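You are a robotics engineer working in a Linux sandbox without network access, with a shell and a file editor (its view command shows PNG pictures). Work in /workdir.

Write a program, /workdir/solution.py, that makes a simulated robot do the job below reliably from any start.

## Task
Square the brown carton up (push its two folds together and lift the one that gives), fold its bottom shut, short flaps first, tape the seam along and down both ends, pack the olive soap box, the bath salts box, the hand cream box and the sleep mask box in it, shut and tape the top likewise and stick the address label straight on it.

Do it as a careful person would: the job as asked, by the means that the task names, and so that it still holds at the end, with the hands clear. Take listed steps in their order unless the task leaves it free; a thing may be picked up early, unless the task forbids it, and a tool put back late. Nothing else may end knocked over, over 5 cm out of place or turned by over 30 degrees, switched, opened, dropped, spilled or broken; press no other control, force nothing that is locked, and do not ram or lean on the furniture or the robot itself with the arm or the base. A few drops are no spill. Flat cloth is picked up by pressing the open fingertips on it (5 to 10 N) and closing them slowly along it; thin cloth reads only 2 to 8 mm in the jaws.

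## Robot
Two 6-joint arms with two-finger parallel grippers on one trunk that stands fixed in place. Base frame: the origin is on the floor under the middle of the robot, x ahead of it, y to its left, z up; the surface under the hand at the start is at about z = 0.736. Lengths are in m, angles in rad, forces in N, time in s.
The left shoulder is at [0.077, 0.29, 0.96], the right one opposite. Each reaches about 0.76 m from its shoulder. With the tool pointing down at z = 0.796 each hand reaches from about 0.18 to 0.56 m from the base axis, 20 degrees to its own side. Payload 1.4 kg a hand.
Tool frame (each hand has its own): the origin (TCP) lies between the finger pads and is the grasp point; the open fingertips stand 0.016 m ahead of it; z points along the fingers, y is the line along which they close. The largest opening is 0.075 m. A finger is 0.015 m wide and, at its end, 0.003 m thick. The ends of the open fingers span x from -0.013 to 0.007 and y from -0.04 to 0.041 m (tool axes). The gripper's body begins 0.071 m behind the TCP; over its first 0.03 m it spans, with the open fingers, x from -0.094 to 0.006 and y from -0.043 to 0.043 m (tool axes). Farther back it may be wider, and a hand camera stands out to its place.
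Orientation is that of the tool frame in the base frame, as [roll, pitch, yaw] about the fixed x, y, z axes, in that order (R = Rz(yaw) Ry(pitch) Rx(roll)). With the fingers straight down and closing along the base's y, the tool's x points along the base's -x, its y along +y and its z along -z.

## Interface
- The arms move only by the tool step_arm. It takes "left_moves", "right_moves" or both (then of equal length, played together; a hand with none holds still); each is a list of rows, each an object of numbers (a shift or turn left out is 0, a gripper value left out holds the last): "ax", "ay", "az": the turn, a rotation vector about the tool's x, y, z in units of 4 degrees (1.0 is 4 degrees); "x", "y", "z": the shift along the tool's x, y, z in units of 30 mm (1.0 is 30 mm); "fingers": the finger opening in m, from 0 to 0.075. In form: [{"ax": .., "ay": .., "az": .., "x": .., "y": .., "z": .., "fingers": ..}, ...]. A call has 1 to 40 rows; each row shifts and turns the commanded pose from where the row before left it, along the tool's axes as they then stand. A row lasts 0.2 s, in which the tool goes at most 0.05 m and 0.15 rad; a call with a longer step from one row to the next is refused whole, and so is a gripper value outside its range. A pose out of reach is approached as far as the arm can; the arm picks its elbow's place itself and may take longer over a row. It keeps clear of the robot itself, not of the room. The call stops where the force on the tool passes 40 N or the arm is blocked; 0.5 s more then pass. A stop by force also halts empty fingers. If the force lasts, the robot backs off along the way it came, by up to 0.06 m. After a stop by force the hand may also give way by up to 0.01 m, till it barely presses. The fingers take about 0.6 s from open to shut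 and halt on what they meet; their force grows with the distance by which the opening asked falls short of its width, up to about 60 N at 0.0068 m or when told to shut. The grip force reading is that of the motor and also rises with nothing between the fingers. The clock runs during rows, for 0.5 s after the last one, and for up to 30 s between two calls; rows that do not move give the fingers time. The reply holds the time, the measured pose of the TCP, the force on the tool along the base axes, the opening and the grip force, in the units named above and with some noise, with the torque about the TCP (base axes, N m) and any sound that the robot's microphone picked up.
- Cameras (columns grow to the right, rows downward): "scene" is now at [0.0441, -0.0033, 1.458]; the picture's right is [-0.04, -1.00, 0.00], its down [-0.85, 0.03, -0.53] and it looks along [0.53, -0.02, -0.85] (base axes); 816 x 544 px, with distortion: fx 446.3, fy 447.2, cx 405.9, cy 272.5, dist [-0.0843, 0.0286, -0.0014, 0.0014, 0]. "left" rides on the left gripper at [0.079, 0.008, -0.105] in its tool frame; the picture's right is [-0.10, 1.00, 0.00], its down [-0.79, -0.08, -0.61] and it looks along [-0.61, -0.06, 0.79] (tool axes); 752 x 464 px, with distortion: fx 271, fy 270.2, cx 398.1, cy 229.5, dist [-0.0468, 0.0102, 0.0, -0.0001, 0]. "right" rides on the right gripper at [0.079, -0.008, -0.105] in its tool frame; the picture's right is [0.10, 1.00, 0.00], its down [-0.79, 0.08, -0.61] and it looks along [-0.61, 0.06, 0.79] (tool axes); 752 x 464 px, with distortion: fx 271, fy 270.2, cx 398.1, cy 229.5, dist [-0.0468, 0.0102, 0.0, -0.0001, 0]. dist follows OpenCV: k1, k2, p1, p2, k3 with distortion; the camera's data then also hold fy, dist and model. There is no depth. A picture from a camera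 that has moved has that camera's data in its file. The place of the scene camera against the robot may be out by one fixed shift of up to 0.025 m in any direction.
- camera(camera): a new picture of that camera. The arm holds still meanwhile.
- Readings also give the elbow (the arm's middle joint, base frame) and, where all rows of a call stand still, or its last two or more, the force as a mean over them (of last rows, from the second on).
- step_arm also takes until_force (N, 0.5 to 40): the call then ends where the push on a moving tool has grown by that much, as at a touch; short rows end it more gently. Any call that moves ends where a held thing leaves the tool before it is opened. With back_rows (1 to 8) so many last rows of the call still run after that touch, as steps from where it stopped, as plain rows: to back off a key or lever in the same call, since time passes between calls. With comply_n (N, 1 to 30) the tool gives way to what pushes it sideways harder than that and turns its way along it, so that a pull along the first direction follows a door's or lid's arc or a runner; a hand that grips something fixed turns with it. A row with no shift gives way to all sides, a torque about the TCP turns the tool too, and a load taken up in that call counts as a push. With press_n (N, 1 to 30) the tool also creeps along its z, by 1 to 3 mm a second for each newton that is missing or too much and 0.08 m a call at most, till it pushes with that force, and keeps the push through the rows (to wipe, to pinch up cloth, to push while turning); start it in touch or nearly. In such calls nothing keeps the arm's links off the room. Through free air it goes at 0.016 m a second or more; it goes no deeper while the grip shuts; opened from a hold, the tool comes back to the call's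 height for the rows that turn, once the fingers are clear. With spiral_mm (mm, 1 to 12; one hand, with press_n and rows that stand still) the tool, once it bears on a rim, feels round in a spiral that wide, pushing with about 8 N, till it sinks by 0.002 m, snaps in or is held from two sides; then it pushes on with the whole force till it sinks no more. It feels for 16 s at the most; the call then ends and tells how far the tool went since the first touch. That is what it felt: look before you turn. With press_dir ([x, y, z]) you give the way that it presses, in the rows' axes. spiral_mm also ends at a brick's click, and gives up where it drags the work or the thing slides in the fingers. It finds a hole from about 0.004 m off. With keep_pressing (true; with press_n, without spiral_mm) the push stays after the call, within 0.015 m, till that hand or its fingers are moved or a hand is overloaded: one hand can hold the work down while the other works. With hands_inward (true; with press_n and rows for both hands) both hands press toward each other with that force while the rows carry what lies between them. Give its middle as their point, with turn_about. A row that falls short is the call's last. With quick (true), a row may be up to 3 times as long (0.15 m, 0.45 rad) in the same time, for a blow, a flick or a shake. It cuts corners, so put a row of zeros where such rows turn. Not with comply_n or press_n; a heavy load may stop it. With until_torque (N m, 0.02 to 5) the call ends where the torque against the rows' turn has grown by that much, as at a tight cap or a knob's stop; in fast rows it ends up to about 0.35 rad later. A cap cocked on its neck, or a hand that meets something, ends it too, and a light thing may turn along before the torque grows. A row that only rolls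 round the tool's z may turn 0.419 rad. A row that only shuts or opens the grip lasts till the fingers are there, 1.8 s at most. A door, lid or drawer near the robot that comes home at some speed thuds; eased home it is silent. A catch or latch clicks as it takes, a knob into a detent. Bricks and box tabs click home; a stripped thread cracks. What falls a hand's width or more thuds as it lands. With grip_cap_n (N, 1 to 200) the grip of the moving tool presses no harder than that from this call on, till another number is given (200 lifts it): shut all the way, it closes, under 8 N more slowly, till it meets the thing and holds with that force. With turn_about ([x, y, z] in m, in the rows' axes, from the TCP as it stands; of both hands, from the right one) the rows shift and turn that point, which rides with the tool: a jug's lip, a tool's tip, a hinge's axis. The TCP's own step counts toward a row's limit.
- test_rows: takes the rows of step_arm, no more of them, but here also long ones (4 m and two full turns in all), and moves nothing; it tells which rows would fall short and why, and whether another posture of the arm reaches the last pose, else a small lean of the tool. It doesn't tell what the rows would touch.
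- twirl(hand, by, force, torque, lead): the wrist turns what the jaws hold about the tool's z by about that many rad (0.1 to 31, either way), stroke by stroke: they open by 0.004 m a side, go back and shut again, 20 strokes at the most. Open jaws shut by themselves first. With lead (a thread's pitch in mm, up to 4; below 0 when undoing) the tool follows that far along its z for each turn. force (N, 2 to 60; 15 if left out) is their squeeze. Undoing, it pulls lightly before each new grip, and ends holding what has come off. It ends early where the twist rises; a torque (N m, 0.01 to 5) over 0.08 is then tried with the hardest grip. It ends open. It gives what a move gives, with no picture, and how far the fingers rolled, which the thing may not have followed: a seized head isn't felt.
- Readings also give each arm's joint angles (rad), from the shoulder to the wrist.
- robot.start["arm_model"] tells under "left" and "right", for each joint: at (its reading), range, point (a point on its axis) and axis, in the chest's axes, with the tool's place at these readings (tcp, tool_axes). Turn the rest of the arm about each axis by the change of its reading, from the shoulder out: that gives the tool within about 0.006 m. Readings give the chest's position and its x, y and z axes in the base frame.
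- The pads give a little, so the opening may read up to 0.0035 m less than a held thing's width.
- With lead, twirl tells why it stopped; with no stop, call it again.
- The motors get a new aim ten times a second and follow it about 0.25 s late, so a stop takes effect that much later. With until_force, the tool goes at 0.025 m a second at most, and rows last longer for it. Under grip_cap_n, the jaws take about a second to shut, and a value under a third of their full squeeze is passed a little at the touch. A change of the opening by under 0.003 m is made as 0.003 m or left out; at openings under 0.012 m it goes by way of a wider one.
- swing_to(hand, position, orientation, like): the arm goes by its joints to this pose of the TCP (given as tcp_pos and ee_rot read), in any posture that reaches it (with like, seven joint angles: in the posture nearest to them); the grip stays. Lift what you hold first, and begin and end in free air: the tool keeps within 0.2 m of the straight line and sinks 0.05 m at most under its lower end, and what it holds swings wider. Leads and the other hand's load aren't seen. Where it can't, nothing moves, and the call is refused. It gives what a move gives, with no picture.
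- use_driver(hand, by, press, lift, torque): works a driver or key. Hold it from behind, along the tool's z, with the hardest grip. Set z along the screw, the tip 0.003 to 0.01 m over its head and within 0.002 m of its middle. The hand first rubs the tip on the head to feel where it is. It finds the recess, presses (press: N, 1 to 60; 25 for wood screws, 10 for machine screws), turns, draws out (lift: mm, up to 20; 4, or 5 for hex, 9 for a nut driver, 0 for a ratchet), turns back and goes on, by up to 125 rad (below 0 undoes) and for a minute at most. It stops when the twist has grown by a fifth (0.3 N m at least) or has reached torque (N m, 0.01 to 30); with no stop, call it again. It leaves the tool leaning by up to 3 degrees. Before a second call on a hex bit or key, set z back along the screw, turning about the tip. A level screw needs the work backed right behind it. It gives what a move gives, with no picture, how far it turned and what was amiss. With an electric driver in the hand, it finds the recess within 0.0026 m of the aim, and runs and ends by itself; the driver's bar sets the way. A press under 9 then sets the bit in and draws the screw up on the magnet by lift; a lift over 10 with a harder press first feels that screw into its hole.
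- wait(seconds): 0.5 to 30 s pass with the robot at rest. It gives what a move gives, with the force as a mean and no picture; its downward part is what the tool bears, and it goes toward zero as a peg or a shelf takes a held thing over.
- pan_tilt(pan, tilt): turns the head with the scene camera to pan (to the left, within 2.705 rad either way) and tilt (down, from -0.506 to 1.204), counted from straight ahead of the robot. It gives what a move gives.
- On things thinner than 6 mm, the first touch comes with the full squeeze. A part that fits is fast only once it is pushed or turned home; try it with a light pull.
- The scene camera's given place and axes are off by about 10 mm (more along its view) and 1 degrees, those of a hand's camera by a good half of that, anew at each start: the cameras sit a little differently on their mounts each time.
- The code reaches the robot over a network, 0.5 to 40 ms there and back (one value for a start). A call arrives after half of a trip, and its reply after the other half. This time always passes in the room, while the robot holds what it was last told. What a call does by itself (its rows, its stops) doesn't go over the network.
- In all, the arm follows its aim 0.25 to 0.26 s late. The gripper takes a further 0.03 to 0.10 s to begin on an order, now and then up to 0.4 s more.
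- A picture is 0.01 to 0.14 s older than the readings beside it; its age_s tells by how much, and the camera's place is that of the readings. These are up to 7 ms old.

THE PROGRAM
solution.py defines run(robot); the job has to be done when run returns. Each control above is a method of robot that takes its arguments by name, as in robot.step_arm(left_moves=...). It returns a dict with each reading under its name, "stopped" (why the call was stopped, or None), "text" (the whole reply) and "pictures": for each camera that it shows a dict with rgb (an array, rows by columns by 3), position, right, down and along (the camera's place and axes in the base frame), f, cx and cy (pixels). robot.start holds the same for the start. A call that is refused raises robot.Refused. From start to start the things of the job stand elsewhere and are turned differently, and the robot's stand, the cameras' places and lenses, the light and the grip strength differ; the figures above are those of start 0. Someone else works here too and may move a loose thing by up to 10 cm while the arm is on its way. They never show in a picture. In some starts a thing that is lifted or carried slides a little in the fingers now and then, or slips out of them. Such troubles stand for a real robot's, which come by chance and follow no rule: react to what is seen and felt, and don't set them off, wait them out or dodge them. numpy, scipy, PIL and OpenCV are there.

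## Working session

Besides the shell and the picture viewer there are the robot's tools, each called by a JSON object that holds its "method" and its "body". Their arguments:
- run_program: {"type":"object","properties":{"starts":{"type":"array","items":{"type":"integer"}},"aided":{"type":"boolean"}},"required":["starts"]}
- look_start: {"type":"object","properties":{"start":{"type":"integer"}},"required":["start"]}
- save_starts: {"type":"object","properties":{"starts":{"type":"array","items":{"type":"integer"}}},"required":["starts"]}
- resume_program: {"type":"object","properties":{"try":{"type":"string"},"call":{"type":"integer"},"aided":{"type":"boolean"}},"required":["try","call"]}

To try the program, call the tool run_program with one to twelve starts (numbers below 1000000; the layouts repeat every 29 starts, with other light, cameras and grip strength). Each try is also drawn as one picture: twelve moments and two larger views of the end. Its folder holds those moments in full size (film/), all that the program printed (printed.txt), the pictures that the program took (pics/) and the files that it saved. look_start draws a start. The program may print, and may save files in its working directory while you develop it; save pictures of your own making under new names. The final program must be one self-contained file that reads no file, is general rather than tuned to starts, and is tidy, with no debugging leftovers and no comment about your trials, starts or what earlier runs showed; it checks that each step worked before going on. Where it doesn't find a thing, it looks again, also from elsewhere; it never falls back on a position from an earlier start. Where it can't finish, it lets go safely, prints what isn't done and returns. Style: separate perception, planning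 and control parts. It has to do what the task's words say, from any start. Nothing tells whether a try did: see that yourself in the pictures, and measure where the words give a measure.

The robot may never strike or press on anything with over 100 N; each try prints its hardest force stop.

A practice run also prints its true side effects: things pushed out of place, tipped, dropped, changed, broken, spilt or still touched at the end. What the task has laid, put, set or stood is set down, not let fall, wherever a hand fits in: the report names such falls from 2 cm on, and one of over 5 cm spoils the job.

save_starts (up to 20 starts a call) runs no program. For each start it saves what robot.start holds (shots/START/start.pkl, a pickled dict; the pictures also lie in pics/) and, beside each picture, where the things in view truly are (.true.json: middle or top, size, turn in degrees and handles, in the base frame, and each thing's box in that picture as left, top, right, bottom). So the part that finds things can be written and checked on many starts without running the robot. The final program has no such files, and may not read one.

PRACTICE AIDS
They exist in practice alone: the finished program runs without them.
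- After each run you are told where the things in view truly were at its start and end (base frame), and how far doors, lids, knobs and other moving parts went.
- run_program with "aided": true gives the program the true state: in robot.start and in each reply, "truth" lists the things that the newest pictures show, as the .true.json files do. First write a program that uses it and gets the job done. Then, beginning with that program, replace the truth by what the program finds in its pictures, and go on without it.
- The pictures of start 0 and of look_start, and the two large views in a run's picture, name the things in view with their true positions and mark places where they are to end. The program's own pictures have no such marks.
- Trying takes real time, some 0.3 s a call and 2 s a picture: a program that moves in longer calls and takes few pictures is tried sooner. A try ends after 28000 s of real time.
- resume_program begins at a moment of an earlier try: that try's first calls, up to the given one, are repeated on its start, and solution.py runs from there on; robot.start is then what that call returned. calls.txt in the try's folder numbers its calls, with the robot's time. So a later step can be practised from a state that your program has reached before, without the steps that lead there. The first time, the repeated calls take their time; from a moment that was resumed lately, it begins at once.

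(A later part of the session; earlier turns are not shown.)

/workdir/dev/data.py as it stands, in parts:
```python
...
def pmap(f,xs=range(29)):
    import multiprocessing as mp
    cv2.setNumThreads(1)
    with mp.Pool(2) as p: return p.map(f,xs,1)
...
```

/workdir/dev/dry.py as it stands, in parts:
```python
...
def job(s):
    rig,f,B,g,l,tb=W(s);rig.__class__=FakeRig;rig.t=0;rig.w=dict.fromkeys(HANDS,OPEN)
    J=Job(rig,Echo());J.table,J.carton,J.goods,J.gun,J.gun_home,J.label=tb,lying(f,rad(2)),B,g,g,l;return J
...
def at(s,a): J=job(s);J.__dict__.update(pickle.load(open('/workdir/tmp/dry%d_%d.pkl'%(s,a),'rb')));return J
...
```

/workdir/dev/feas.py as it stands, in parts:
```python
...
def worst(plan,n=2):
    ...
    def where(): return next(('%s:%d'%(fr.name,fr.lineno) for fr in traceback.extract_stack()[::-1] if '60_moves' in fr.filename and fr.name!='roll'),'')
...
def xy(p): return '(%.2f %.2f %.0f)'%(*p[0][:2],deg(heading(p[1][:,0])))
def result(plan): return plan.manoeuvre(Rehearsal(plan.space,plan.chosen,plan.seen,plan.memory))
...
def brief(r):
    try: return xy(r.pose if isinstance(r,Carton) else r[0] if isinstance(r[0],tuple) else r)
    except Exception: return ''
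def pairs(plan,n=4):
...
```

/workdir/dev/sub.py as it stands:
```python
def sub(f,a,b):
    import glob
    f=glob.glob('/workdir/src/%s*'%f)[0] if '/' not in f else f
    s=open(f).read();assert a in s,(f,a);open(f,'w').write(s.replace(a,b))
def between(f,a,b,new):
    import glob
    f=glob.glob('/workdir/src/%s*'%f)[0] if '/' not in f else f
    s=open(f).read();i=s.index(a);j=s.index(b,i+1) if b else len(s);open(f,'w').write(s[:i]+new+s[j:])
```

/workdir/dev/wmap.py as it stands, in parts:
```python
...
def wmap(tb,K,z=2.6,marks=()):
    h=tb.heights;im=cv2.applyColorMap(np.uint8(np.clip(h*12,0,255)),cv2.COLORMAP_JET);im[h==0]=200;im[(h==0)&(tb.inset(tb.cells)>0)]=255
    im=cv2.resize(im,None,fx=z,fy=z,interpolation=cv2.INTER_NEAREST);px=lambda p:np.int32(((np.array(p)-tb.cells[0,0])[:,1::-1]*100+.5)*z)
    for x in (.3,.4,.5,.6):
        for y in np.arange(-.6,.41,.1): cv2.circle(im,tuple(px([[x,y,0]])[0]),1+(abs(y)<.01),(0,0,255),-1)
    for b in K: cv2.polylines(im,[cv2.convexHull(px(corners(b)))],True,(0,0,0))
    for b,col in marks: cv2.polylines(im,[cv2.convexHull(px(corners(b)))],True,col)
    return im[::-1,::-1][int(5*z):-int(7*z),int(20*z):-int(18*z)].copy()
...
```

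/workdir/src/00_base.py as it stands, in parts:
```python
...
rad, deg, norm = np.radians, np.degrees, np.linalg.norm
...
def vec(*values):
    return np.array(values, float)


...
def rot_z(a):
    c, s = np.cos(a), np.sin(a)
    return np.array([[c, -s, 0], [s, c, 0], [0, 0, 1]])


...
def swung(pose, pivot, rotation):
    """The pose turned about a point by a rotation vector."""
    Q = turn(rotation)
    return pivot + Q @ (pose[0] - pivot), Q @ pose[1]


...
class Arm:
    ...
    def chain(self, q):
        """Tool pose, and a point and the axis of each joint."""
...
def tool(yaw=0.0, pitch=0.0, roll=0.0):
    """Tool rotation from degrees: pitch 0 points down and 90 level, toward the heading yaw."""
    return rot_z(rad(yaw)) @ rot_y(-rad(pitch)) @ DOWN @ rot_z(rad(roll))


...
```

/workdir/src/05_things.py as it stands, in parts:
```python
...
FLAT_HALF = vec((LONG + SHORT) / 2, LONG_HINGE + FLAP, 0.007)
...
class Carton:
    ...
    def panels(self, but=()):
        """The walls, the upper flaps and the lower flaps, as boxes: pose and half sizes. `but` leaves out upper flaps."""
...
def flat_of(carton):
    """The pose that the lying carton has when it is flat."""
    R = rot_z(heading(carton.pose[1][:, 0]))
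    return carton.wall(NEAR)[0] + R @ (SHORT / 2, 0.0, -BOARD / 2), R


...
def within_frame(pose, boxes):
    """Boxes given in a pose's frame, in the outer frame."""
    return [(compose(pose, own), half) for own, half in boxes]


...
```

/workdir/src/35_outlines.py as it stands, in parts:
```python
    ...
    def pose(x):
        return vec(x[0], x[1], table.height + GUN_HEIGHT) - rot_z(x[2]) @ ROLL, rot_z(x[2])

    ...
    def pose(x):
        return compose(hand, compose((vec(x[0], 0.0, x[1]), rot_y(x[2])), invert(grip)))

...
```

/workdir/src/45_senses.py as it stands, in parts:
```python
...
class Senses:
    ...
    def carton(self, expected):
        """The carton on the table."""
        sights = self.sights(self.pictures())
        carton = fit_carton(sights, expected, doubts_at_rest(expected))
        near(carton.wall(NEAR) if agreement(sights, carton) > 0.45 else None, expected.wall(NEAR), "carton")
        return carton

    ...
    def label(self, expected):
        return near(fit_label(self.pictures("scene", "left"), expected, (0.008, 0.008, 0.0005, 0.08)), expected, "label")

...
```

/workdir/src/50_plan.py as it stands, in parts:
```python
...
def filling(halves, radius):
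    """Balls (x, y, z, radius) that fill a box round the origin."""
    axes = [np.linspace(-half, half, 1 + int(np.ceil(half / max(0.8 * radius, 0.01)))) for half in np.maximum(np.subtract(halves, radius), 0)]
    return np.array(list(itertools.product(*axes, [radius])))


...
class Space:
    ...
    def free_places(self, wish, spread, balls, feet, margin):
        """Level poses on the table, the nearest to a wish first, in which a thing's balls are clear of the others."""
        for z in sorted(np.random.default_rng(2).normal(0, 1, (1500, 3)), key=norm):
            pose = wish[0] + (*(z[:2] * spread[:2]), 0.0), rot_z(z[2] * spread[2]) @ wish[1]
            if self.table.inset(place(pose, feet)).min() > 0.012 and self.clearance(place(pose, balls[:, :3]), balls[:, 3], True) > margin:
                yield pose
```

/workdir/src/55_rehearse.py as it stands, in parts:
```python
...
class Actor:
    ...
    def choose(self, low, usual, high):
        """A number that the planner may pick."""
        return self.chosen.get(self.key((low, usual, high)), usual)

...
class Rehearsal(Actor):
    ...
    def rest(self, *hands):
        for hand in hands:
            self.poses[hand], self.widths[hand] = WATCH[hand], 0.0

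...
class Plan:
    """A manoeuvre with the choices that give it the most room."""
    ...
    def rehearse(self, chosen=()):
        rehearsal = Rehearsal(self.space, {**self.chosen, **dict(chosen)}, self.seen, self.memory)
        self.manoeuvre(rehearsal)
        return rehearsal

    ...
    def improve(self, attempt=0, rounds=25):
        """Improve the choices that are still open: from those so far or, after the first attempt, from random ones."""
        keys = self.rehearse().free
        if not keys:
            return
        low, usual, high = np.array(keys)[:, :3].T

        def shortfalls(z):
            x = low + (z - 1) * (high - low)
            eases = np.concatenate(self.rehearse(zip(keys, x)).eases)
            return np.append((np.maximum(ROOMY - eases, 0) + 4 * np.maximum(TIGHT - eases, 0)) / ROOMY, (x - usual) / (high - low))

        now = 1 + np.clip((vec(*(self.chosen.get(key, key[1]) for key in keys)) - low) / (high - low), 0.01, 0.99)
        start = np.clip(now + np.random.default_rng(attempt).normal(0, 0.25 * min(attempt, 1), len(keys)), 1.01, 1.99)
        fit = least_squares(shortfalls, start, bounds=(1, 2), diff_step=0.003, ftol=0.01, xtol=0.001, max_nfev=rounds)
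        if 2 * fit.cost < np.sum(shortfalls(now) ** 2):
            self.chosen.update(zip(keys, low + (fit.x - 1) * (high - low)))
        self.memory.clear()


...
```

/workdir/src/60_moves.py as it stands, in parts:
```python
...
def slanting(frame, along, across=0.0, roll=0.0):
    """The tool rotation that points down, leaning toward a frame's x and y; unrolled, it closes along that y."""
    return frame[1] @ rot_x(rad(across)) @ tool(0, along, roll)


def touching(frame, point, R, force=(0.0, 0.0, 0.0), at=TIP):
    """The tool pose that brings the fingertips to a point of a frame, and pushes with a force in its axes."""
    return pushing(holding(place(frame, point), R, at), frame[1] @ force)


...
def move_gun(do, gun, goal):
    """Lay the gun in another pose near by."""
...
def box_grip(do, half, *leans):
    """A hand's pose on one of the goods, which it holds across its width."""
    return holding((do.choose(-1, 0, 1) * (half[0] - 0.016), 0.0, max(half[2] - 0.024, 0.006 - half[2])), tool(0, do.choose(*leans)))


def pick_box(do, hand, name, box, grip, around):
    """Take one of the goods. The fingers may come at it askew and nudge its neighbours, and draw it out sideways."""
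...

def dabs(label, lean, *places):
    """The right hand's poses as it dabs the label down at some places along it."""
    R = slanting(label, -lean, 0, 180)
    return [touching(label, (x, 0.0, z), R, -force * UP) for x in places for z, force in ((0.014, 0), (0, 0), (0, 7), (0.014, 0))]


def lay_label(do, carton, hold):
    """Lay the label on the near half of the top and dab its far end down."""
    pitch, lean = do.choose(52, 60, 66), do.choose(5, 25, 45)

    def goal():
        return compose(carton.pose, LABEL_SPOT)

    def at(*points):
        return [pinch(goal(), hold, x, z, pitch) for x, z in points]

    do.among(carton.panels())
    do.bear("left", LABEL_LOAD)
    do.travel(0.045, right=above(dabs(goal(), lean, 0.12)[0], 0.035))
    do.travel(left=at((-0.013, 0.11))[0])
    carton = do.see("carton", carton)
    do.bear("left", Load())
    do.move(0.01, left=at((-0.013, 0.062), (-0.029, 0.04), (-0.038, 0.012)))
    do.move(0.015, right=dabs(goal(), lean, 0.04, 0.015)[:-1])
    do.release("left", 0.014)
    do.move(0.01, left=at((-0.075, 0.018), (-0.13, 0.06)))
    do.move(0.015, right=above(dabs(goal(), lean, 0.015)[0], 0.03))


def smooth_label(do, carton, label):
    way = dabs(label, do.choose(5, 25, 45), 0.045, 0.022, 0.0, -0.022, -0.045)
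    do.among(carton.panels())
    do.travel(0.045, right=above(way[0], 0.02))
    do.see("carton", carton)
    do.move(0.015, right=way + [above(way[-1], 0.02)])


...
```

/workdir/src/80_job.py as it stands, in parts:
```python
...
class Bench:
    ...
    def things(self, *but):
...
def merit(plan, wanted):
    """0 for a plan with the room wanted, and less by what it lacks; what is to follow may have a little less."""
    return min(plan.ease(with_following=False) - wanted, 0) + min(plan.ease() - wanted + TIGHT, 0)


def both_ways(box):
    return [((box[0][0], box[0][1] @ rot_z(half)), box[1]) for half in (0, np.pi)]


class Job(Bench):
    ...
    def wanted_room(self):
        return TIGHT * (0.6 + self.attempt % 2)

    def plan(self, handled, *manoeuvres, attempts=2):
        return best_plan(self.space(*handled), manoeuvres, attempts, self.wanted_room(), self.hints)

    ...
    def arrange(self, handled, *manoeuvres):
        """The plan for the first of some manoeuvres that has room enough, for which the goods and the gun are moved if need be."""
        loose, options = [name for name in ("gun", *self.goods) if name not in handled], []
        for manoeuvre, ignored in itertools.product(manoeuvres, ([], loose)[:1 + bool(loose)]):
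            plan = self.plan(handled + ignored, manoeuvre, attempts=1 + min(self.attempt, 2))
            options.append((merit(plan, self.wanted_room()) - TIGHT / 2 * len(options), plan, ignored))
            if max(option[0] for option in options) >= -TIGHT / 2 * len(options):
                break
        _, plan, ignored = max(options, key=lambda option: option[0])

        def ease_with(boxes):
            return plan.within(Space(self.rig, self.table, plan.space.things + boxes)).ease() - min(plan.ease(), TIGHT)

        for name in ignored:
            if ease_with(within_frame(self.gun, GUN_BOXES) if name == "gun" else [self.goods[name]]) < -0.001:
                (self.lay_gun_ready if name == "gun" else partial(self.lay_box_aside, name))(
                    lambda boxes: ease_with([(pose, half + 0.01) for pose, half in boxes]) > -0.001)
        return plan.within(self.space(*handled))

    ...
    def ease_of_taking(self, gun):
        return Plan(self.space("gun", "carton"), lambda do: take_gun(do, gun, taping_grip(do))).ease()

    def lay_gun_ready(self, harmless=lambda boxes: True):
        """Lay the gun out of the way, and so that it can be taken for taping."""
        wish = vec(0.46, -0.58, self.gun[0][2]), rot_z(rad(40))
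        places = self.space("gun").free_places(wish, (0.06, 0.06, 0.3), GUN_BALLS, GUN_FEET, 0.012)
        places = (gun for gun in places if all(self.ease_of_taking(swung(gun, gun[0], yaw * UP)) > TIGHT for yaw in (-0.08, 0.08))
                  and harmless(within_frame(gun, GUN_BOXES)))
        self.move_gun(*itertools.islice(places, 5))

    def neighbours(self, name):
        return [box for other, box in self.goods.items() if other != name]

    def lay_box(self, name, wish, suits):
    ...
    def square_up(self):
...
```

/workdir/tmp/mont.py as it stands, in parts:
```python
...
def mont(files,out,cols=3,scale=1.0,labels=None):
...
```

```bash
cd /workdir && cat src/10_control.py src/45_senses.py
```

```text
# ======================================================================================
# Control: moving the arms and taking pictures
# ======================================================================================

class View:
    """A picture with its camera."""

    def __init__(self, name, picture, q, give, widths):
        self.name, self.q, self.give, self.widths, self.rgb = name, q, give, widths, picture["rgb"]
        self.told = (np.array(picture["position"], float),
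                     Rotation.from_matrix(np.column_stack([picture[k] for k in ("right", "down", "along")])).as_matrix())
        self.pose, self.hands, self.balls = self.told, {}, {}
        self.focal = vec(picture["f"], picture.get("fy", picture["f"]))
        self.centre = vec(picture["cx"], picture["cy"])
        self.dist = np.array(picture.get("dist", np.zeros(5)), float)

    def _distortion(self, x, y):
        k1, k2, p1, p2, k3 = self.dist
        r = np.minimum(x * x + y * y, 4.0)
        return 1 + r * (k1 + r * (k2 + r * k3)), 2 * p1 * x * y + p2 * (r + 2 * x * x), p1 * (r + 2 * y * y) + 2 * p2 * x * y

    def project(self, points, pose=None):
        P = local(pose or self.pose, points)
        depth = np.maximum(P[..., 2], 1e-3)
        x, y = P[..., 0] / depth, P[..., 1] / depth
        gain, dx, dy = self._distortion(x, y)
        return np.stack([x * gain + dx, y * gain + dy], -1) * self.focal + self.centre

    def rays(self, pixels):
        xd, yd = np.moveaxis((np.asarray(pixels, float) - self.centre) / self.focal, -1, 0)
        x, y = xd, yd
        for _ in range(10):
            gain, dx, dy = self._distortion(x, y)
            x, y = (xd - dx) / gain, (yd - dy) / gain
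        return np.stack([x, y, np.ones_like(x)], -1) @ self.pose[1].T

    def at_height(self, pixels, z):
        rays = self.rays(pixels)
        return self.pose[0] + rays * (z - self.pose[0][2]) / rays[..., 2:]


class Rig:
    """The robot, moved in true poses: makes up for the readings' errors, friction, loads and pushes."""

    ROW_SHIFT, ROW_TURN = 0.044, 0.135

    def __init__(self, robot):
        self.robot, self.reading = robot, robot.start
        self.arm = {hand: TrueArm(hand) for hand in HANDS}
        self.mount = {name: np.zeros(6) for name in HANDS + ("scene",)}
        self.home = {hand: self.read_joints(hand) for hand in HANDS}
        self.sent = {hand: self.read_pose(hand) for hand in HANDS}
        self.aim = {hand: self.pose(hand) for hand in HANDS}
        self.lead = {hand: np.zeros(6) for hand in HANDS}
        self.trim = {hand: np.zeros(6) for hand in HANDS}
        self.load = {hand: Load() for hand in HANDS}

    def call(self, name, **arguments):
        try:
            reply = getattr(self.robot, name)(**arguments)
        except self.robot.Refused as refusal:
            raise Unfinished("the robot refused: %s" % refusal) from None
        if "left_tcp_pos" in reply:
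            self.reading = reply
        return reply

    def read_pose(self, hand):
        return (np.array(self.reading[hand + "_tcp_pos"]),
                Rotation.from_euler("xyz", self.reading[hand + "_ee_rot"]).as_matrix())

    def read_joints(self, hand):
        coarse = np.array(self.reading[hand + "_joint angles"])[[0, 1, 3, 4, 5, 6]]
        fine = NOMINAL[hand].joints(self.read_pose(hand))
        return fine if np.abs(fine - coarse).max() < 0.02 else coarse

    def torques(self, hand):
        """What loads the motors, from how far they are off their commands."""
        return STIFFNESS * np.clip(self.read_joints(hand) - NOMINAL[hand].joints(self.sent[hand]), -0.4, 0.4)

    def joints(self, hand):
        return self.arm[hand].from_reading(self.read_joints(hand)) + GIVE * self.torques(hand)

    def pose(self, hand):
        return self.arm[hand].forward(self.joints(hand))

    def width(self, hand):
        return self.reading[hand + "_grip_width"]

    def where(self, hand):
        """The place of the hand's working point."""
        return place(self.pose(hand), self.load[hand].point)

    def lag(self, hand):
        """Where the working point is, less where it was aimed."""
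        return self.where(hand) - place(self.aim[hand], self.load[hand].point)

    def push(self, hand):
        """The force that the working point exerts, from the motors' loads."""
        arm, q, load = self.arm[hand], self.joints(hand), self.load[hand]
        torques = -self.torques(hand) - STIFFNESS * self.lead[hand] - load.weight * arm.jacobian(q, load.centre)[2]
        trust = 1 / vec(0.4, 0.6, 0.5, 0.07, 0.07, 0.07)
        return np.linalg.lstsq(arm.jacobian(q, load.point).T * trust[:, None], torques * trust, rcond=None)[0]

    def look(self, name="scene"):
        picture = self.call("camera", camera=name)["pictures"][name]
        view = View(name, picture, {hand: self.read_joints(hand) for hand in HANDS},
                    {hand: GIVE * self.torques(hand) for hand in HANDS}, {hand: self.width(hand) for hand in HANDS})
        self.correct(view)
        return view

    def correct(self, view, hands=HANDS):
        """Give a view the true poses of its camera and of the hands."""
        for hand in hands:
            q = self.arm[hand].from_reading(view.q[hand]) + view.give[hand]
            view.hands[hand] = self.arm[hand].forward(q)
            if hands is HANDS:
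                view.balls[hand] = self.arm[hand].balls(q, view.widths[hand])
        mount = self.mount[view.name]
        view.pose = compose(view.told, (mount[:3], turn(mount[3:])))
        if view.name != "scene":
            view.pose = compose(view.hands[view.name], compose(invert(NOMINAL[view.name].forward(view.q[view.name])), view.pose))

    def turn_head(self, pan, tilt):
        self.call("pan_tilt", pan=float(pan), tilt=float(tilt))

    def wait(self, seconds):
        self.call("wait", seconds=float(seconds))

    def _commands(self, hand, poses):
        """What to command for these true poses, with the lead that overcomes each joint's friction."""
        arm = self.arm[hand]
        before, lead, commands, leads = arm.joints(self.aim[hand]), self.lead[hand], [], []
        for pose in poses:
            q = arm.joints(pose)
            friction = vec(0.005, 0.006, 0.009, 0.009, 0.007, 0.006)
            friction[1] += 0.0011 * abs(arm.gravity_torques(q)[1])
            lead = np.clip(lead + 3.0 * (q - before), -friction, friction)
            wanted = arm.to_reading(q) + lead + self.trim[hand] + arm.strain(q, self.load[hand], push_of(pose))
            wanted[2] = max(wanted[2], 0.3)
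            commands.append(NOMINAL[hand].forward(np.clip(wanted, JOINT_MIN + 0.003, JOINT_MAX - 0.003)))
            leads.append(lead)
            before = q
        return commands, leads

    def anchor(self, hand):
        """Make the robot's commanded pose known again, where the hand now is."""
        self.aim[hand], self.lead[hand], self.trim[hand] = self.pose(hand), np.zeros(6), np.zeros(6)
        command = self._commands(hand, [self.aim[hand]])[0][0]
        try:
            self.call("swing_to", hand=hand, position=command[0].tolist(), like=self.reading[hand + "_joint angles"],
                      orientation=Rotation.from_matrix(command[1]).as_euler("xyz").tolist())
            self.sent[hand] = command
        except Unfinished:
            self.sent[hand] = self.read_pose(hand)

    def relax(self):
        """Stop pushing on anything, and forget the loads that are gone."""
        for hand in HANDS:
            self.aim[hand], self.trim[hand] = self.pose(hand), np.zeros(6)
        self.move(hold=10, **self.aim)
        self.load = {hand: load if self.width(hand) > 0.0002 else Load() for hand, load in self.load.items()}

    def follow(self, paths, fingers=None, hold=0, **options):
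        """Play a pose per row for each hand named."""
        count = max(len(path) for path in paths.values()) + hold
        paths = {hand: list(path) + [path[-1]] * (count - len(path)) for hand, path in paths.items()}
        plans = {hand: self._commands(hand, path) for hand, path in paths.items()}
        steps = []
        for i in range(count):
            ends = {hand: (plan[0][i - 1] if i else self.sent[hand], plan[0][i]) for hand, plan in plans.items()}
            parts = int(max(np.max(np.divide(apart(*pair), (0.049, 0.147))) for pair in ends.values())) + 1
            steps += [(i, {hand: blend(*pair, (k + 1) / parts) for hand, pair in ends.items()}) for k in range(parts)]
        for first in range(0, len(steps), 40):
            moves = {hand + "_moves": [] for hand in paths}
            for i, step in steps[first:first + 40]:
                for hand, command in step.items():
                    shift, R = compose(invert(self.sent[hand]), command)
                    row = dict(zip(("x", "y", "z", "ax", "ay", "az"), np.r_[shift / 0.03, deg(turn_of(R)) / 4].tolist()))
                    if fingers and hand in fingers:
                        row["fingers"] = float(np.clip(fingers[hand], 0.0, OPEN))
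                    moves[hand + "_moves"].append(row)
                    self.sent[hand], self.aim[hand], self.lead[hand] = command, paths[hand][i], plans[hand][1][i]
            reply = self.call("step_arm", **moves, **options)
            if reply["stopped"] or "out of reach" in reply["text"]:
                for hand in paths:
                    self.sent[hand] = self.read_pose(hand)
                    self.anchor(hand)
                raise Unfinished("an arm was stopped: %s" % (reply["stopped"] or "out of reach"))

    def move(self, step=0.03, fingers=None, hold=0, **ways):
        """Move each hand named in straight lines through its poses, the hands in step with each other."""
        ways = {hand: way if isinstance(way, list) else [way] for hand, way in ways.items()}
        legs = max(len(way) for way in ways.values())
        ways = {hand: [self.aim[hand]] + way + [way[-1]] * (legs - len(way)) for hand, way in ways.items()}
        limit = (min(step, self.ROW_SHIFT), min(5 * step, self.ROW_TURN))
        paths = {hand: [] for hand in ways}
        for i in range(legs):
            rows = 1 + int(max(max(*np.divide(apart(way[i], way[i + 1]), limit), norm(push_of(way[i]) - push_of(way[i + 1])) / 3)
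                               for way in ways.values()))
            for hand, way in ways.items():
                paths[hand] += [blend(way[i], way[i + 1], (k + 1) / rows) for k in range(rows)]
        self.follow(paths, fingers, hold)

    def sweep(self, step=0.04, fingers=None, **ways):
        """Move each hand named evenly in its joints through these joint angles: for long ways through free air."""
        limit = (min(step, self.ROW_SHIFT), min(5 * step, self.ROW_TURN))
        paths = {}
        for hand, way in ways.items():
            arm, path = self.arm[hand], [self.aim[hand]]
            for a, b in zip([arm.joints(self.aim[hand])] + way, way):
                dense = [arm.forward(a + (b - a) * t) for t in np.linspace(0, 1, 2 + int(np.abs(b - a).max() / 0.015))]
                for pose, following in zip(dense[1:], dense[2:]):
                    if np.max(np.divide(apart(path[-1], following), limit)) > 1:
                        path.append(pose)
                path += [dense[-1]] * 2
            paths[hand] = path[1:-1]
        self.follow(paths, fingers)

    def grip(self, most=200, **openings):
        """Set the fingers' openings; they squeeze with no more than `most` N."""
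        self.follow({hand: [self.aim[hand]] * (4 if most > 60 else 7) for hand in openings}, openings, grip_cap_n=most)

    def steer(self, hand):
        """In touch: trim the commands toward the aim, across the way that the hand pushes."""
        aim, push = self.aim[hand], push_of(self.aim[hand])
        wanted = shifted(aim, push * (self.lag(hand) @ push) / max(push @ push, 1e-9))
        self.trim[hand] = np.clip(self.trim[hand] + 0.7 * (self.arm[hand].joints(wanted) - self.joints(hand)), -0.25, 0.25)

    def settle(self, *hands, rounds=2, within=0.0015):
        """In free air: trim the commands until the hands are where they are aimed."""
        for _ in range(rounds):
            off = [hand for hand in hands if norm(self.lag(hand)) > within or apart(self.pose(hand), self.aim[hand])[1] > 0.012]
            if not off:
                return
            for hand in off:
                error = self.arm[hand].joints(self.aim[hand]) - self.joints(hand)
                self.trim[hand], self.lead[hand] = np.clip(self.trim[hand] + error, -0.25, 0.25), self.lead[hand] + 3 * error
            self.follow({hand: [self.aim[hand]] for hand in off})


# ======================================================================================
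# Perception: looking at the work
# ======================================================================================

CAMERAS = ("scene",) + HANDS


def near(seen, expected, name):
    """A pose that was seen, unless the thing has been moved."""
    if np.max(np.divide(apart(found(seen, name), expected), (0.035, 0.3))) > 1:
        raise Unfinished("the %s is not where it was" % name)
    return seen


def doubts_at_rest(carton):
    rigid = carton.shut(LOWER) or carton.flaps[UPPER, LEFT] > 0.9
    return doubts(angle=1.2 if rigid else 6, flaps=8 if carton.stands() and not carton.shut(UPPER) else 2)


class Senses:
    """Takes pictures and finds in them how a thing differs from what is expected of it."""

    def __init__(self, rig):
        self.rig, self.table, self.usual = rig, None, {}

    def picture(self, view):
        return Picture(view, self.table.bare, self.usual.get(view.name))

    def pictures(self, *cameras):
        cameras = cameras or [camera for camera in CAMERAS if camera == "scene" or not len(self.rig.load[camera].balls)]
        return [self.picture(self.rig.look(camera)) for camera in cameras]

    def sights(self, pictures):
        return [CartonSight(picture, self.table) for picture in pictures]

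    def lags(self, expected):
        """Where the hands are, less where they were aimed."""
        return {hand: self.rig.lag(hand) for hand in expected}

    def carton(self, expected):
        """The carton on the table."""
        sights = self.sights(self.pictures())
        carton = fit_carton(sights, expected, doubts_at_rest(expected))
        near(carton.wall(NEAR) if agreement(sights, carton) > 0.45 else None, expected.wall(NEAR), "carton")
        return carton

    def hanging(self, expected):
        """The carton as it hangs by its left flap."""
        sights = self.sights(self.pictures())
        carton = fit_carton(sights, expected, doubts(0.006, 0.006, 6, 6, 10, (1, 1, 1, 6)), lambda carton: carton.flap(LEFT))
        return found(carton if agreement(sights, carton) > 0.5 else None, "carton in the hand")

    def gun(self, expected):
        return near(find_gun(self.pictures("scene", "right"), self.table), expected, "tape gun")

    def gun_grip(self, expected):
        return found(find_gun_grip(self.pictures(*CAMERAS), self.rig.pose("right"), expected), "tape gun in the hand")

    def box(self, expected, name, half, hand):
        return near(found(find_goods(name, self.pictures("scene", hand), self.table, (expected, half)), name)[0], expected, name)

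    def label(self, expected):
        return near(fit_label(self.pictures("scene", "left"), expected, (0.008, 0.008, 0.0005, 0.08)), expected, "label")

    def calibrate(self, views, flat):
        """Find the robot's errors from views of the flat carton, and give that's true pose."""
        own = [[view for view in views if view.name == hand] for hand in HANDS]
        tips = [(mine[0], pixels) for mine, pixels in zip(own, map(find_fingertips, own)) if pixels is not None]
        for reaches in ((50, 50, 35, 20, 10, 5, 3, 3), (10, 5, 3, 3)):
            sightings = [pair for pair in ((view, sight_flat_carton(view, flat, reaches)) for view in views) if pair[1]]
            if min(sum(view.name == hand for view, _ in sightings) for hand in HANDS) < 4:
                raise Unfinished("the hands' cameras do not see the flat carton")
            flat, misfit = calibrate(self.rig, flat, sightings, tips)
            for view in views:
                self.rig.correct(view)
        self.rig.aim = {hand: self.rig.pose(hand) for hand in HANDS}
        if misfit > 6:
            raise Unfinished("the views of the flat carton do not agree")
        return flat
```

```bash
cd /workdir && cat > tmp/w1.py <<'E'
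import sys;sys.path.insert(0,'/workdir/dev')
from dry import *
ims=[];L=[]
for s,a in eval(sys.argv[1]):
    J=at(s,a) if a>1 else job(s)
    ims.append(wmap(J.table,J.things('carton')+(J.carton.panels() if a>1 else [(flat_of(J.carton),FLAT_HALF)]),z=4));L.append(s)
mont(ims,'/workdir/tmp/m0.png',3,1,L)
E
python3 tmp/w1.py "[(9,1),(17,1),(2,4),(15,4),(27,5),(12,7),(3,9),(28,9),(4,9)]"; cat src/05_things.py | head -60
```

```text
# ======================================================================================
# The things' models
# ======================================================================================

LONG, SHORT, BOARD = 0.22, 0.16, 0.004        # the carton's inner length and width, its board
FLAP = 0.081
LONG_HINGE, SHORT_HINGE = 0.0505, 0.0465      # from the middle of the walls to the flaps' creases
INSET = 0.003                                 # of a flap's side from its wall's corner
NEAR, RIGHT, FAR, LEFT = range(4)             # the walls of the standing carton
ENDS, SIDES = (LEFT, RIGHT), (NEAR, FAR)
END_WALL, SIDE_WALL = dict(zip(HANDS, ENDS)), dict(zip(HANDS, SIDES))
UPPER, LOWER = range(2)
SQUARE = np.pi / 2
FLAT_HALF = vec((LONG + SHORT) / 2, LONG_HINGE + FLAP, 0.007)
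END, TOP = LONG / 2 + BOARD, LONG_HINGE + BOARD / 2   # the outer faces of the shut carton, from its middle


class Carton:
    """Four hinged walls round the z axis, the long ones along x, with a flap at either end of each.

    `angle` is that of the near left corner. A flap is at 0 in line with its wall and at SQUARE when shut."""

    def __init__(self, pose, angle=SQUARE, flaps=None):
        self.pose, self.angle, self._walls, self._panels = pose, angle, {}, None
        self.flaps = np.zeros((2, 4)) if flaps is None else np.array(flaps, float)

    def wall(self, wall):
        """A wall's frame: in the middle of its board, x along it, y inward and z along the carton's axis."""
        if wall not in self._walls:
            slant = vec(np.cos(self.angle), np.sin(self.angle), 0.0)
            middle = (-SHORT * slant, LONG * X, SHORT * slant, -LONG * X)[wall] / 2
            R = rot_z(np.pi * (wall // 2) + self.angle * (wall % 2))
            self._walls[wall] = compose(self.pose, (middle - BOARD / 2 * R[:, 1], R))
        return self._walls[wall]

    def flap(self, wall, end=UPPER, angle=None):
        """A flap's frame: in the middle of its crease, x along that, y inward and z to its free edge."""
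        angle = self.flaps[end, wall] if angle is None else angle
        R = rot_y(np.pi * end)
        return compose(self.wall(wall), ((LONG_HINGE, SHORT_HINGE)[wall % 2] * R[:, 2], R @ rot_x(-angle)))

    def panels(self, but=()):
        """The walls, the upper flaps and the lower flaps, as boxes: pose and half sizes. `but` leaves out upper flaps."""
        if not self._panels:
            halves = [vec((LONG, SHORT)[wall % 2] / 2, BOARD / 2, (LONG_HINGE, SHORT_HINGE)[wall % 2]) for wall in range(4)]
            self._panels = [(self.wall(wall), halves[wall]) for wall in range(4)] + [
                (backed(self.flap(wall, end), -FLAP / 2), vec(halves[wall][0] - INSET, BOARD / 2, FLAP / 2))
                for end in (UPPER, LOWER) for wall in range(4)]
        return [panel for index, panel in enumerate(self._panels) if index - 4 not in but]

    def bounds(self):
        """The box round it all."""
        points = local(self.pose, np.vstack([corners(panel) for panel in self.panels()]))
        return (place(self.pose, (points.max(0) + points.min(0)) / 2), self.pose[1]), np.ptp(points, axis=0) / 2

    def footing(self, height):
        """The level pose under its middle."""
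        return vec(*self.pose[0][:2], height), rot_z(heading(self.pose[1][:, 0]))
```

View /workdir/tmp/m0.png

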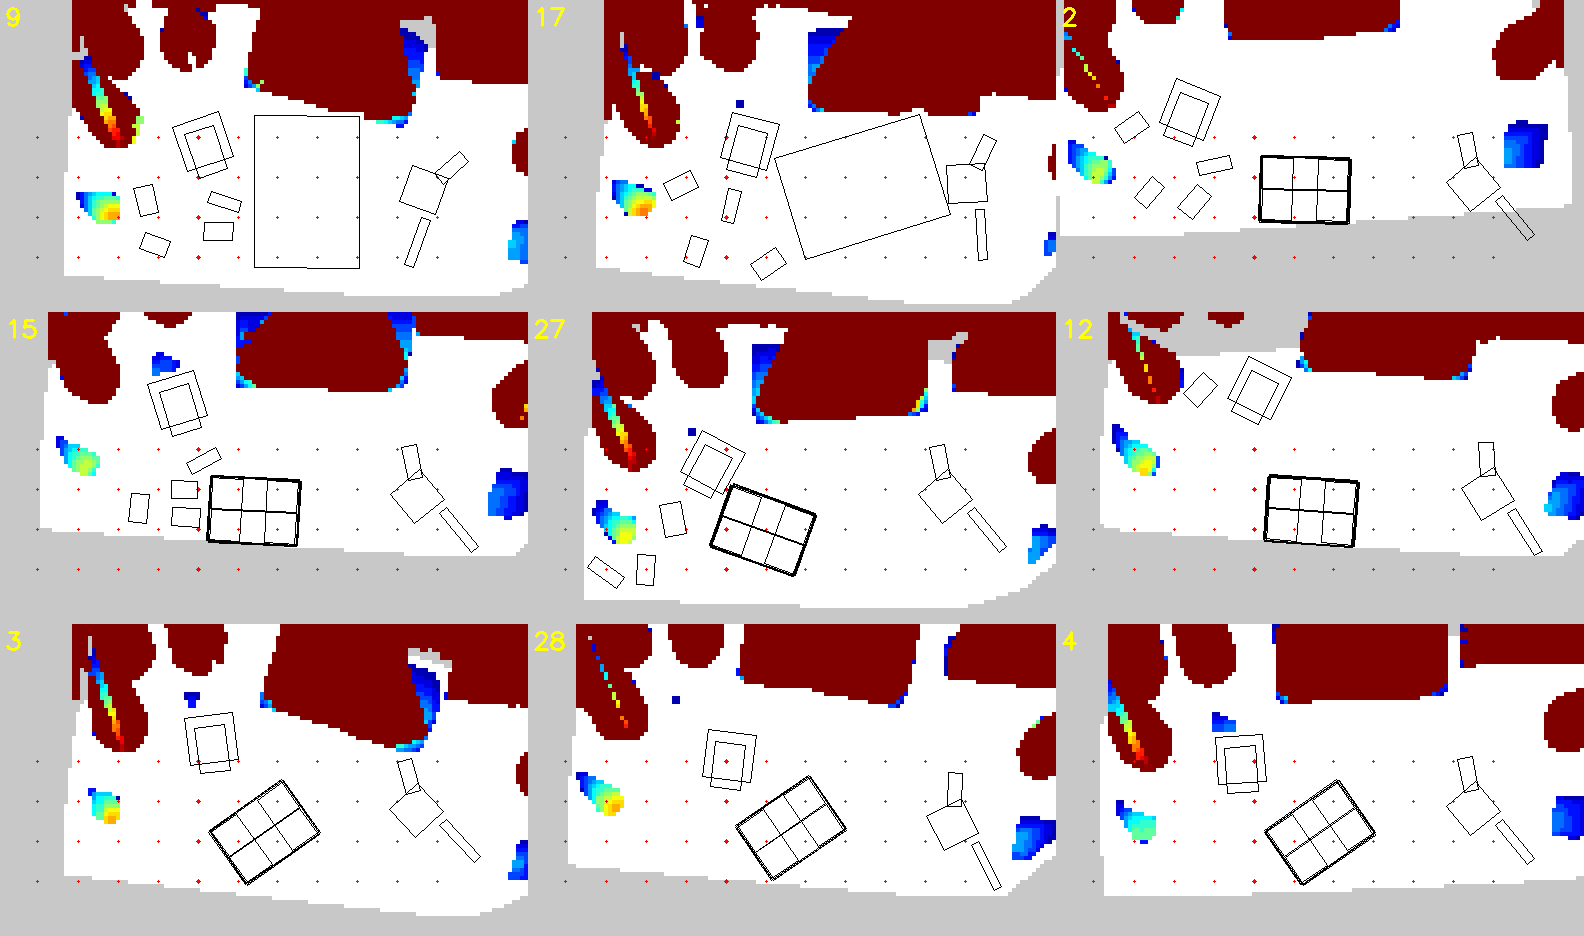

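```bash
cd /workdir && cat > tmp/l1.py <<'E'
import sys;sys.path.insert(0,'/workdir/dev')
from dry import *
def f(s):
    J=at(s,9)
    c=J.carton.at((vec(.43,-.2,J.carton.pose[0][2]),rot_z(rad(-80))))
    p=J.plan(['carton','label'],partial(take_label,carton=c,label=J.label))
    print(s,xy(J.label),worst(p,4),pairs(p),{k[:3]:round(v,3) for k,v in p.chosen.items() if k in p.rehearse().free})
pmap(f,[3,28,4,0,1,5])
E
python3 tmp/l1.py; grep -n "FINGER_BALLS\|HAND_BALLS\|FEEDER\|LABEL_HALF" src/0*.py | head; sed -n '/^FINGER_BALLS/,/^class/p' src/00_base.py | head -30; grep -n "def tool" -A6 src/00_base.py
```

```text
28 (0.59 -0.01 -7) 8 lay_label:635 r.J6 ['ball19 box3 3'] {(-25, 0, 25): np.float64(-1.365), (-0.015, 0.0, 0.015): np.float64(0.001), (52, 65, 75): np.float64(65.016), (52, 60, 66): np.float64(59.16), (5, 25, 45): np.float64(23.654)}
4 (0.58 0.03 4) 10 lay_label:636 arms [] {(-25, 0, 25): np.float64(0.656), (-0.015, 0.0, 0.015): np.float64(-0.0), (52, 65, 75): np.float64(65.0), (52, 60, 66): np.float64(59.32), (5, 25, 45): np.float64(25.383)}
1 (0.56 0.07 -30) 8 lay_label:635 r.J6 [] {(-25, 0, 25): np.float64(-2.078), (-0.015, 0.0, 0.015): np.float64(0.002), (52, 65, 75): np.float64(60.718), (52, 60, 66): np.float64(60.327), (5, 25, 45): np.float64(25.718)}
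3 (0.63 -0.04 7) -9 take_label:608 l.work, -7 take_label:606 l.work, -4 take_label:610 l.work ['ball26 box2 -17', 'ball23 box2 -16', 'ball20 box2 -16', 'ball26 box7 -15'] {(-25, 0, 25): np.float64(3.77), (-0.015, 0.0, 0.015): np.float64(0.007), (52, 65, 75): np.float64(65.101), (52, 60, 66): np.float64(56.231), (5, 25, 45): np.float64(32.158)}
0 (0.61 0.04 -16) 12 lay_label:636 arms [] {(-25, 0, 25): np.float64(-0.052), (-0.015, 0.0, 0.015): np.float64(0.0), (52, 65, 75): np.float64(65.0), (52, 60, 66): np.float64(59.815), (5, 25, 45): np.float64(27.559)}
5 (0.66 0.14 7) 12 lay_label:636 arms [] {(-25, 0, 25): np.float64(-0.556), (-0.015, 0.0, 0.015): np.float64(0.0), (52, 65, 75): np.float64(65.0), (52, 60, 66): np.float64(59.893), (5, 25, 45): np.float64(27.699)}
src/00_base.py:179:FINGER_BALLS = np.array([(0.001, 0.001, 0.012, 0.004), (-0.004, 0.003, 0.002, 0.005)]
src/00_base.py:183:HAND_BALLS = np.array([(x, y, -0.086, 0.017) for x in (-0.079, -0.056, -0.032, -0.009) for y in (-0.029, 0.0, 0.029)]
src/00_base.py:196:    finger = FINGER_BALLS + (0.0, width / 2, 0.0, 0.0)
src/00_base.py:197:    return np.vstack([finger, finger * (1, -1, 1, 1), HAND_BALLS])
src/05_things.py:109:LABEL_HALF = vec(0.057, 0.038, 0.0)           # x along the label, from its free end to its feeder
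src/05_things.py:110:FEEDER = (vec(0.026, 0.0, -0.0375), np.eye(3)), vec(0.059, 0.06, 0.0375)
FINGER_BALLS = np.array([(0.001, 0.001, 0.012, 0.004), (-0.004, 0.003, 0.002, 0.005)]
                        + [(x, 0.006, -0.012, 0.0065) for x in (-0.002, -0.018)]
                        + [(x, 0.01, -0.03, 0.0105) for x in (-0.006, -0.023, -0.04)]
                        + [(x, 0.018, -0.057, 0.0165) for x in (-0.011, -0.042, -0.073)])
HAND_BALLS = np.array([(x, y, -0.086, 0.017) for x in (-0.079, -0.056, -0.032, -0.009) for y in (-0.029, 0.0, 0.029)]
                      + [(x, 0.0, -0.123, 0.01) for x in (0.0, 0.02, 0.04, 0.06)] + [(0.089, 0.0, -0.121, 0.02)]
                      + [(-0.044, 0.0, z, 0.031) for z in (-0.115, -0.14, -0.166)])
FOREARM_BALLS = np.array([(x, 0.0, 0.06, 0.038) for x in (0.245, 0.205, 0.165)]
                         + [(0.125, 0.0, 0.053, 0.04), (0.085, 0.0, 0.046, 0.046), (0.04, 0.0, 0.04, 0.055), (0.0, 0.0, 0.0, 0.05)])


# What a hand holds, in its tool frame: balls that cover it, its weight and where that acts, and its working point.
# `source` is a pose in which the hand can let go of it.
Load = namedtuple("Load", "balls weight centre point source", defaults=(np.zeros((0, 4)), 0.0, TIP, TIP, None))


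def hand_balls(width):
    finger = FINGER_BALLS + (0.0, width / 2, 0.0, 0.0)
    return np.vstack([finger, finger * (1, -1, 1, 1), HAND_BALLS])


class Arm:
301:def tool(yaw=0.0, pitch=0.0, roll=0.0):
302-    """Tool rotation from degrees: pitch 0 points down and 90 level, toward the heading yaw."""
303-    return rot_z(rad(yaw)) @ rot_y(-rad(pitch)) @ DOWN @ rot_z(rad(roll))
304-
305-
306-def pointing(z, y):
307-    """The tool rotation with the fingers along z that closes as nearly along y as it can."""
```

```bash
cd /workdir && cat > tmp/e.py <<'E'
import sys;sys.path.insert(0,'/workdir/dev')
from sub import *
sub('60','''def dabs(label, lean, *places):
    """The right hand's poses as it dabs the label down at some places along it."""
    R = slanting(label, -lean, 0, 180)
    return [touching(label, (x, 0.0, z), R, -force * UP) for x in places for z, force in ((0.014, 0), (0, 0), (0, 7), (0.014, 0))]
''','''def dabbing(do):
    """The right hand's rotation for dabbing, in the label's axes."""
    return tool(do.choose(-22, 0, 22), -do.choose(5, 25, 45), 180)


def dabs(label, R, *places):
    """The right hand's poses as it dabs the label down at some places along it."""
    return [touching(label, (x, 0.0, z), label[1] @ R, -force * UP) for x in places for z, force in ((0.014, 0), (0, 0), (0, 7), (0.014, 0))]
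''')
sub('60','pitch, lean = do.choose(52, 60, 66), do.choose(5, 25, 45)','pitch, R = do.choose(52, 60, 66), dabbing(do)')
sub('60','dabs(goal(), lean,','dabs(goal(), R,')
sub('60','dabs(label, do.choose(5, 25, 45),','dabs(label, dabbing(do),')
sub('80','plan = self.plan(handled + ignored, manoeuvre, attempts=1 + min(self.attempt, 2))','plan = self.plan(handled + ignored, manoeuvre, attempts=2 + self.attempt)')
E
python3 tmp/e.py; python3 dev/dry.py "[3,28,4]" 9 10; python3 dev/dry.py "[9,17]" 1 1
```

```text
28 FAIL 9 sticking the label on: the arms have no room for it sim 815 cpu 8 shift_shut*1
    shift_shut(0.43 -0.10 -78) -6 take_label:606 l.work, -5 take_label:610 l.work [6s]
    take_label -6 take_label:606 l.work, -5 take_label:610 l.work [1s]
3 FAIL 9 sticking the label on: the arms have no room for it sim 784 cpu 8 shift_shut*1
    shift_shut(0.44 -0.17 -80) -6 take_label:606 l.work, -5 take_label:610 l.work [7s]
    take_label -6 take_label:606 l.work, -5 take_label:610 l.work [1s]
4 ok sim 892 cpu 2 move_gun*1
    take_label -2 take_label:608 l.work, 3 take_label:606 l.work [2s]
17 FAIL 1 squaring the carton up: there is no room for it sim 10 cpu 19 
9 FAIL 1 squaring the carton up: there is no room for it sim 10 cpu 23 
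```

```bash
cd /workdir && cat > tmp/e.py <<'E'
import sys;sys.path.insert(0,'/workdir/dev')
from sub import *
sub('55','''from those so far or, after the first attempt, from random ones."""''','''from those so far; in later attempts after a leap in one, or in all at random."""''')
sub('55','''        start = np.clip(now + np.random.default_rng(attempt).normal(0, 0.25 * min(attempt, 1), len(keys)), 1.01, 1.99)
        fit = least_squares(shortfalls, start, bounds=(1, 2), diff_step=0.003, ftol=0.01, xtol=0.001, max_nfev=rounds)
        if 2 * fit.cost < np.sum(shortfalls(now) ** 2):''','''        start, before = np.clip(now + np.random.default_rng(attempt).normal(0, 0.25 * min(attempt, 1), len(keys)), 1.01, 1.99), shortfalls(now)
        if attempt % 2:
            leaps = [np.where(one, end, now) for one in np.eye(len(keys)) for end in (1.1, 1.9)]
            start = min(leaps, key=lambda z: shortfalls(z) ** 2 @ np.where(before > 1, 1, 0.05))
        fit = least_squares(shortfalls, start, bounds=(1, 2), diff_step=0.003, ftol=0.01, xtol=0.001, max_nfev=rounds)
        if 2 * fit.cost < before @ before:''')
E
python3 tmp/e.py; python3 dev/dry.py "[3,28,4]" 9 10
cat > tmp/l2.py <<'E'
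import sys;sys.path.insert(0,'/workdir/dev')
from dry import *
def f(s):
    J=job(s);J.rest()
    def lba(name,harmless):
        (middle,_),half=J.goods[name]
        P=list(J.space(name).free_places((vec(.36,.25,middle[2]),np.eye(3)),(.08,.08,2.),filling(half,.012),CORNERS[::2]*half,.02))
        space, around = J.space("carton", *J.goods), J.carton.panels() + J.neighbours(name)
        print(s,name,xy(J.goods[name][0]),len(P))
        for p in P[:200:12]:
            box=(p,half)
            print('  ',xy(p),harmless([box]),[worst(Plan(space, lambda do: pick_box(do, "left", name, b, box_grip(do, half, -30, -10, 20), around)),1) for b in both_ways(box)])
        raise SystemExit
    J.lay_box_aside=lba
    pl=J.plan
    def plan(*a,**k): p=pl(*a,**k);print(s,len(a[0]),p.manoeuvre.func.__name__,brief(result(p)),worst(p,3));return p
    J.plan=plan
    try: J.square_up()
    except SystemExit: pass
f(9);f(17)
E
python3 tmp/l2.py
```

```text
28 ok sim 876 cpu 1 move_gun*1
4 ok sim 892 cpu 2 move_gun*1
3 ok sim 879 cpu 7 move_gun*1 shift_shut*1
9 1 open_up (0.45 -0.27 -0) -349 lift_and_shear:157 l.reach, -348 lift_and_shear:139 l.reach, -323 lift_and_shear:143 l.reach
9 6 open_up (0.45 -0.27 -0) -349 lift_and_shear:157 l.reach, -348 lift_and_shear:139 l.reach, -323 lift_and_shear:143 l.reach
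9 1 shift_flat (0.40 -0.30 -93) -22 shift_flat:65 fit, -3 lift:89 l.things, -2 open_up:102 l.things
9 6 shift_flat (0.40 -0.27 -94) 10 slide:44 footTraceback (most recent call last):
  File "/workdir/tmp/l2.py", line 20, in <module>
    f(9);f(17)
    ~^^^
  File "/workdir/tmp/l2.py", line 18, in f
    try: J.square_up()
         ~~~~~~~~~~~^^
  File "/workdir/src/80_job.py", line 225, in square_up
    self.find_carton(self.work_on_carton(partial(open_up, drop=(0.007, 0.008, 0.006)[self.attempt % 3]), shift_flat))
                     ~~~~~~~~~~~~~~~~~~~^^^^^^^^^^^^^^^^^^^^^^^^^^^^^^^^^^^^^^^^^^^^^^^^^^^^^^^^^^^^^^^^^^^^^^^^^^^^
  File "/workdir/src/80_job.py", line 179, in work_on_carton
    plan = self.arrange(["carton", *handled], direct, *(partial(one, carton=self.carton, following=manoeuvre) for one in shifts))
  File "/workdir/src/80_job.py", line 171, in arrange
    (self.lay_gun_ready if name == "gun" else partial(self.lay_box_aside, name))(
    ~~~~~~~~~~~~~~~~~~~~~~~~~~~~~~~~~~~~~~~~~~~~~~~~~~~~~~~~~~~~~~~~~~~~~~~~~~~~^
        lambda boxes: ease_with([(pose, half + 0.01) for pose, half in boxes]) > -0.001)
        ^^^^^^^^^^^^^^^^^^^^^^^^^^^^^^^^^^^^^^^^^^^^^^^^^^^^^^^^^^^^^^^^^^^^^^^^^^^^^^^^
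  File "/workdir/src/80_job.py", line 196, in lay_gun_ready
    self.move_gun(*itertools.islice(places, 5))
    ~~~~~~~~~~~~~^^^^^^^^^^^^^^^^^^^^^^^^^^^^^^
  File "/workdir/src/80_job.py", line 185, in move_gun
    self.find_gun(self.perform(self.plan(["gun"], *(partial(move_gun, gun=self.gun, goal=goal) for goal in goals))))
                               ~~~~~~~~~^^^^^^^^^^^^^^^^^^^^^^^^^^^^^^^^^^^^^^^^^^^^^^^^^^^^^^^^^^^^^^^^^^^^^^^^^^
  File "/workdir/tmp/l2.py", line 16, in plan
    def plan(*a,**k): p=pl(*a,**k);print(s,len(a[0]),p.manoeuvre.func.__name__,brief(result(p)),worst(p,3));return p
                        ~~^^^^^^^^
  File "/workdir/src/80_job.py", line 144, in plan
    return best_plan(self.space(*handled), manoeuvres, attempts, self.wanted_room(), self.hints)
  File "/workdir/src/55_rehearse.py", line 182, in best_plan
    raise Unfinished("there is no room for it")
sol.Unfinished: there is no room for it
```

```bash
cd /workdir && cat > tmp/e.py <<'E'
import sys;sys.path.insert(0,'/workdir/dev')
from sub import *
between('80','    def lay_gun_ready(','    def neighbours(','''    def lay_gun_ready(self, harmless=lambda boxes: True):
        """Lay the gun out of the way and, if it can be, so that it can be taken for taping."""
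        def places(wish):
            return self.space("gun").free_places(wish, (0.06, 0.06, 0.3), GUN_BALLS, GUN_FEET, 0.012)

        ready = (gun for gun in places((vec(0.46, -0.58, self.gun[0][2]), rot_z(rad(40))))
                 if all(self.ease_of_taking(swung(gun, gun[0], yaw * UP)) > TIGHT for yaw in (-0.08, 0.08)))
        goals = (gun for gun in itertools.chain(ready, places(self.gun)) if harmless(within_frame(gun, GUN_BOXES)))
        self.move_gun(*itertools.islice(goals, 5))

''')
sub('80','''        loose, options = [name for name in ("gun", *self.goods) if name not in handled], []
        for manoeuvre, ignored in itertools.product(manoeuvres, ([], loose)[:1 + bool(loose)]):
            plan = self.plan(handled + ignored, manoeuvre, attempts=2 + self.attempt)
            options.append((merit(plan, self.wanted_room()) - TIGHT / 2 * len(options), plan, ignored))
            if max(option[0] for option in options) >= -TIGHT / 2 * len(options):
''','''        loose, options = tuple(name for name in ("gun", *self.goods) if name not in handled), []
        for manoeuvre, ignored in itertools.product(manoeuvres, dict.fromkeys([(), tuple(self.goods), loose])):
            plan = self.plan([*handled, *ignored], manoeuvre, attempts=2 + self.attempt)
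            options.append((merit(plan, self.wanted_room()) - TIGHT / 3 * len(options), plan, ignored))
            if max(option[0] for option in options) >= -TIGHT / 3 * len(options):
''')
E
python3 tmp/e.py; python3 dev/dry.py "[9,17]" 1 3 -v | cut -c1-150
```

```text
9 FAIL 1 squaring the carton up: there is no room for it sim 10 cpu 30 
17 FAIL 3 turning the carton over: the arms have no room for it sim 399 cpu 74 move_gun*1 shift_flat*1 move_box*1
    move_box(0.34 0.25 -143) 6 put_box:546 l.J6 [35s]
    shift_flat(0.40 -0.29 -96) 6 lift:89 l.things [0s]
    open_up(0.40 -0.28 -96) 6 lift:89 l.things [1s]
    stand_up(0.38 -0.16 -95) 7 lift_and_shear:139 l.self [8s]
    move_gun(0.46 -0.58 39) 12 lay_gun:346 r.table [0s]
    tuck(0.38 -0.16 -95) 7 fold_flaps:299 l.J5 [2s]
    fold(0.40 -0.19 -56) 7 fold_flaps:299 l.J5 [4s]
    tape(0.40 -0.19 -56) 9 run_tape:418 r.work [0s]
    lay_down(0.38 -0.16 -93) -1 carry:442 l.self, 2 carry:444 l.self [11s]
    set_upright(0.34 -0.13 -115) -30 carry:444 l.things, -30 carry:445 l.things [10s]
```

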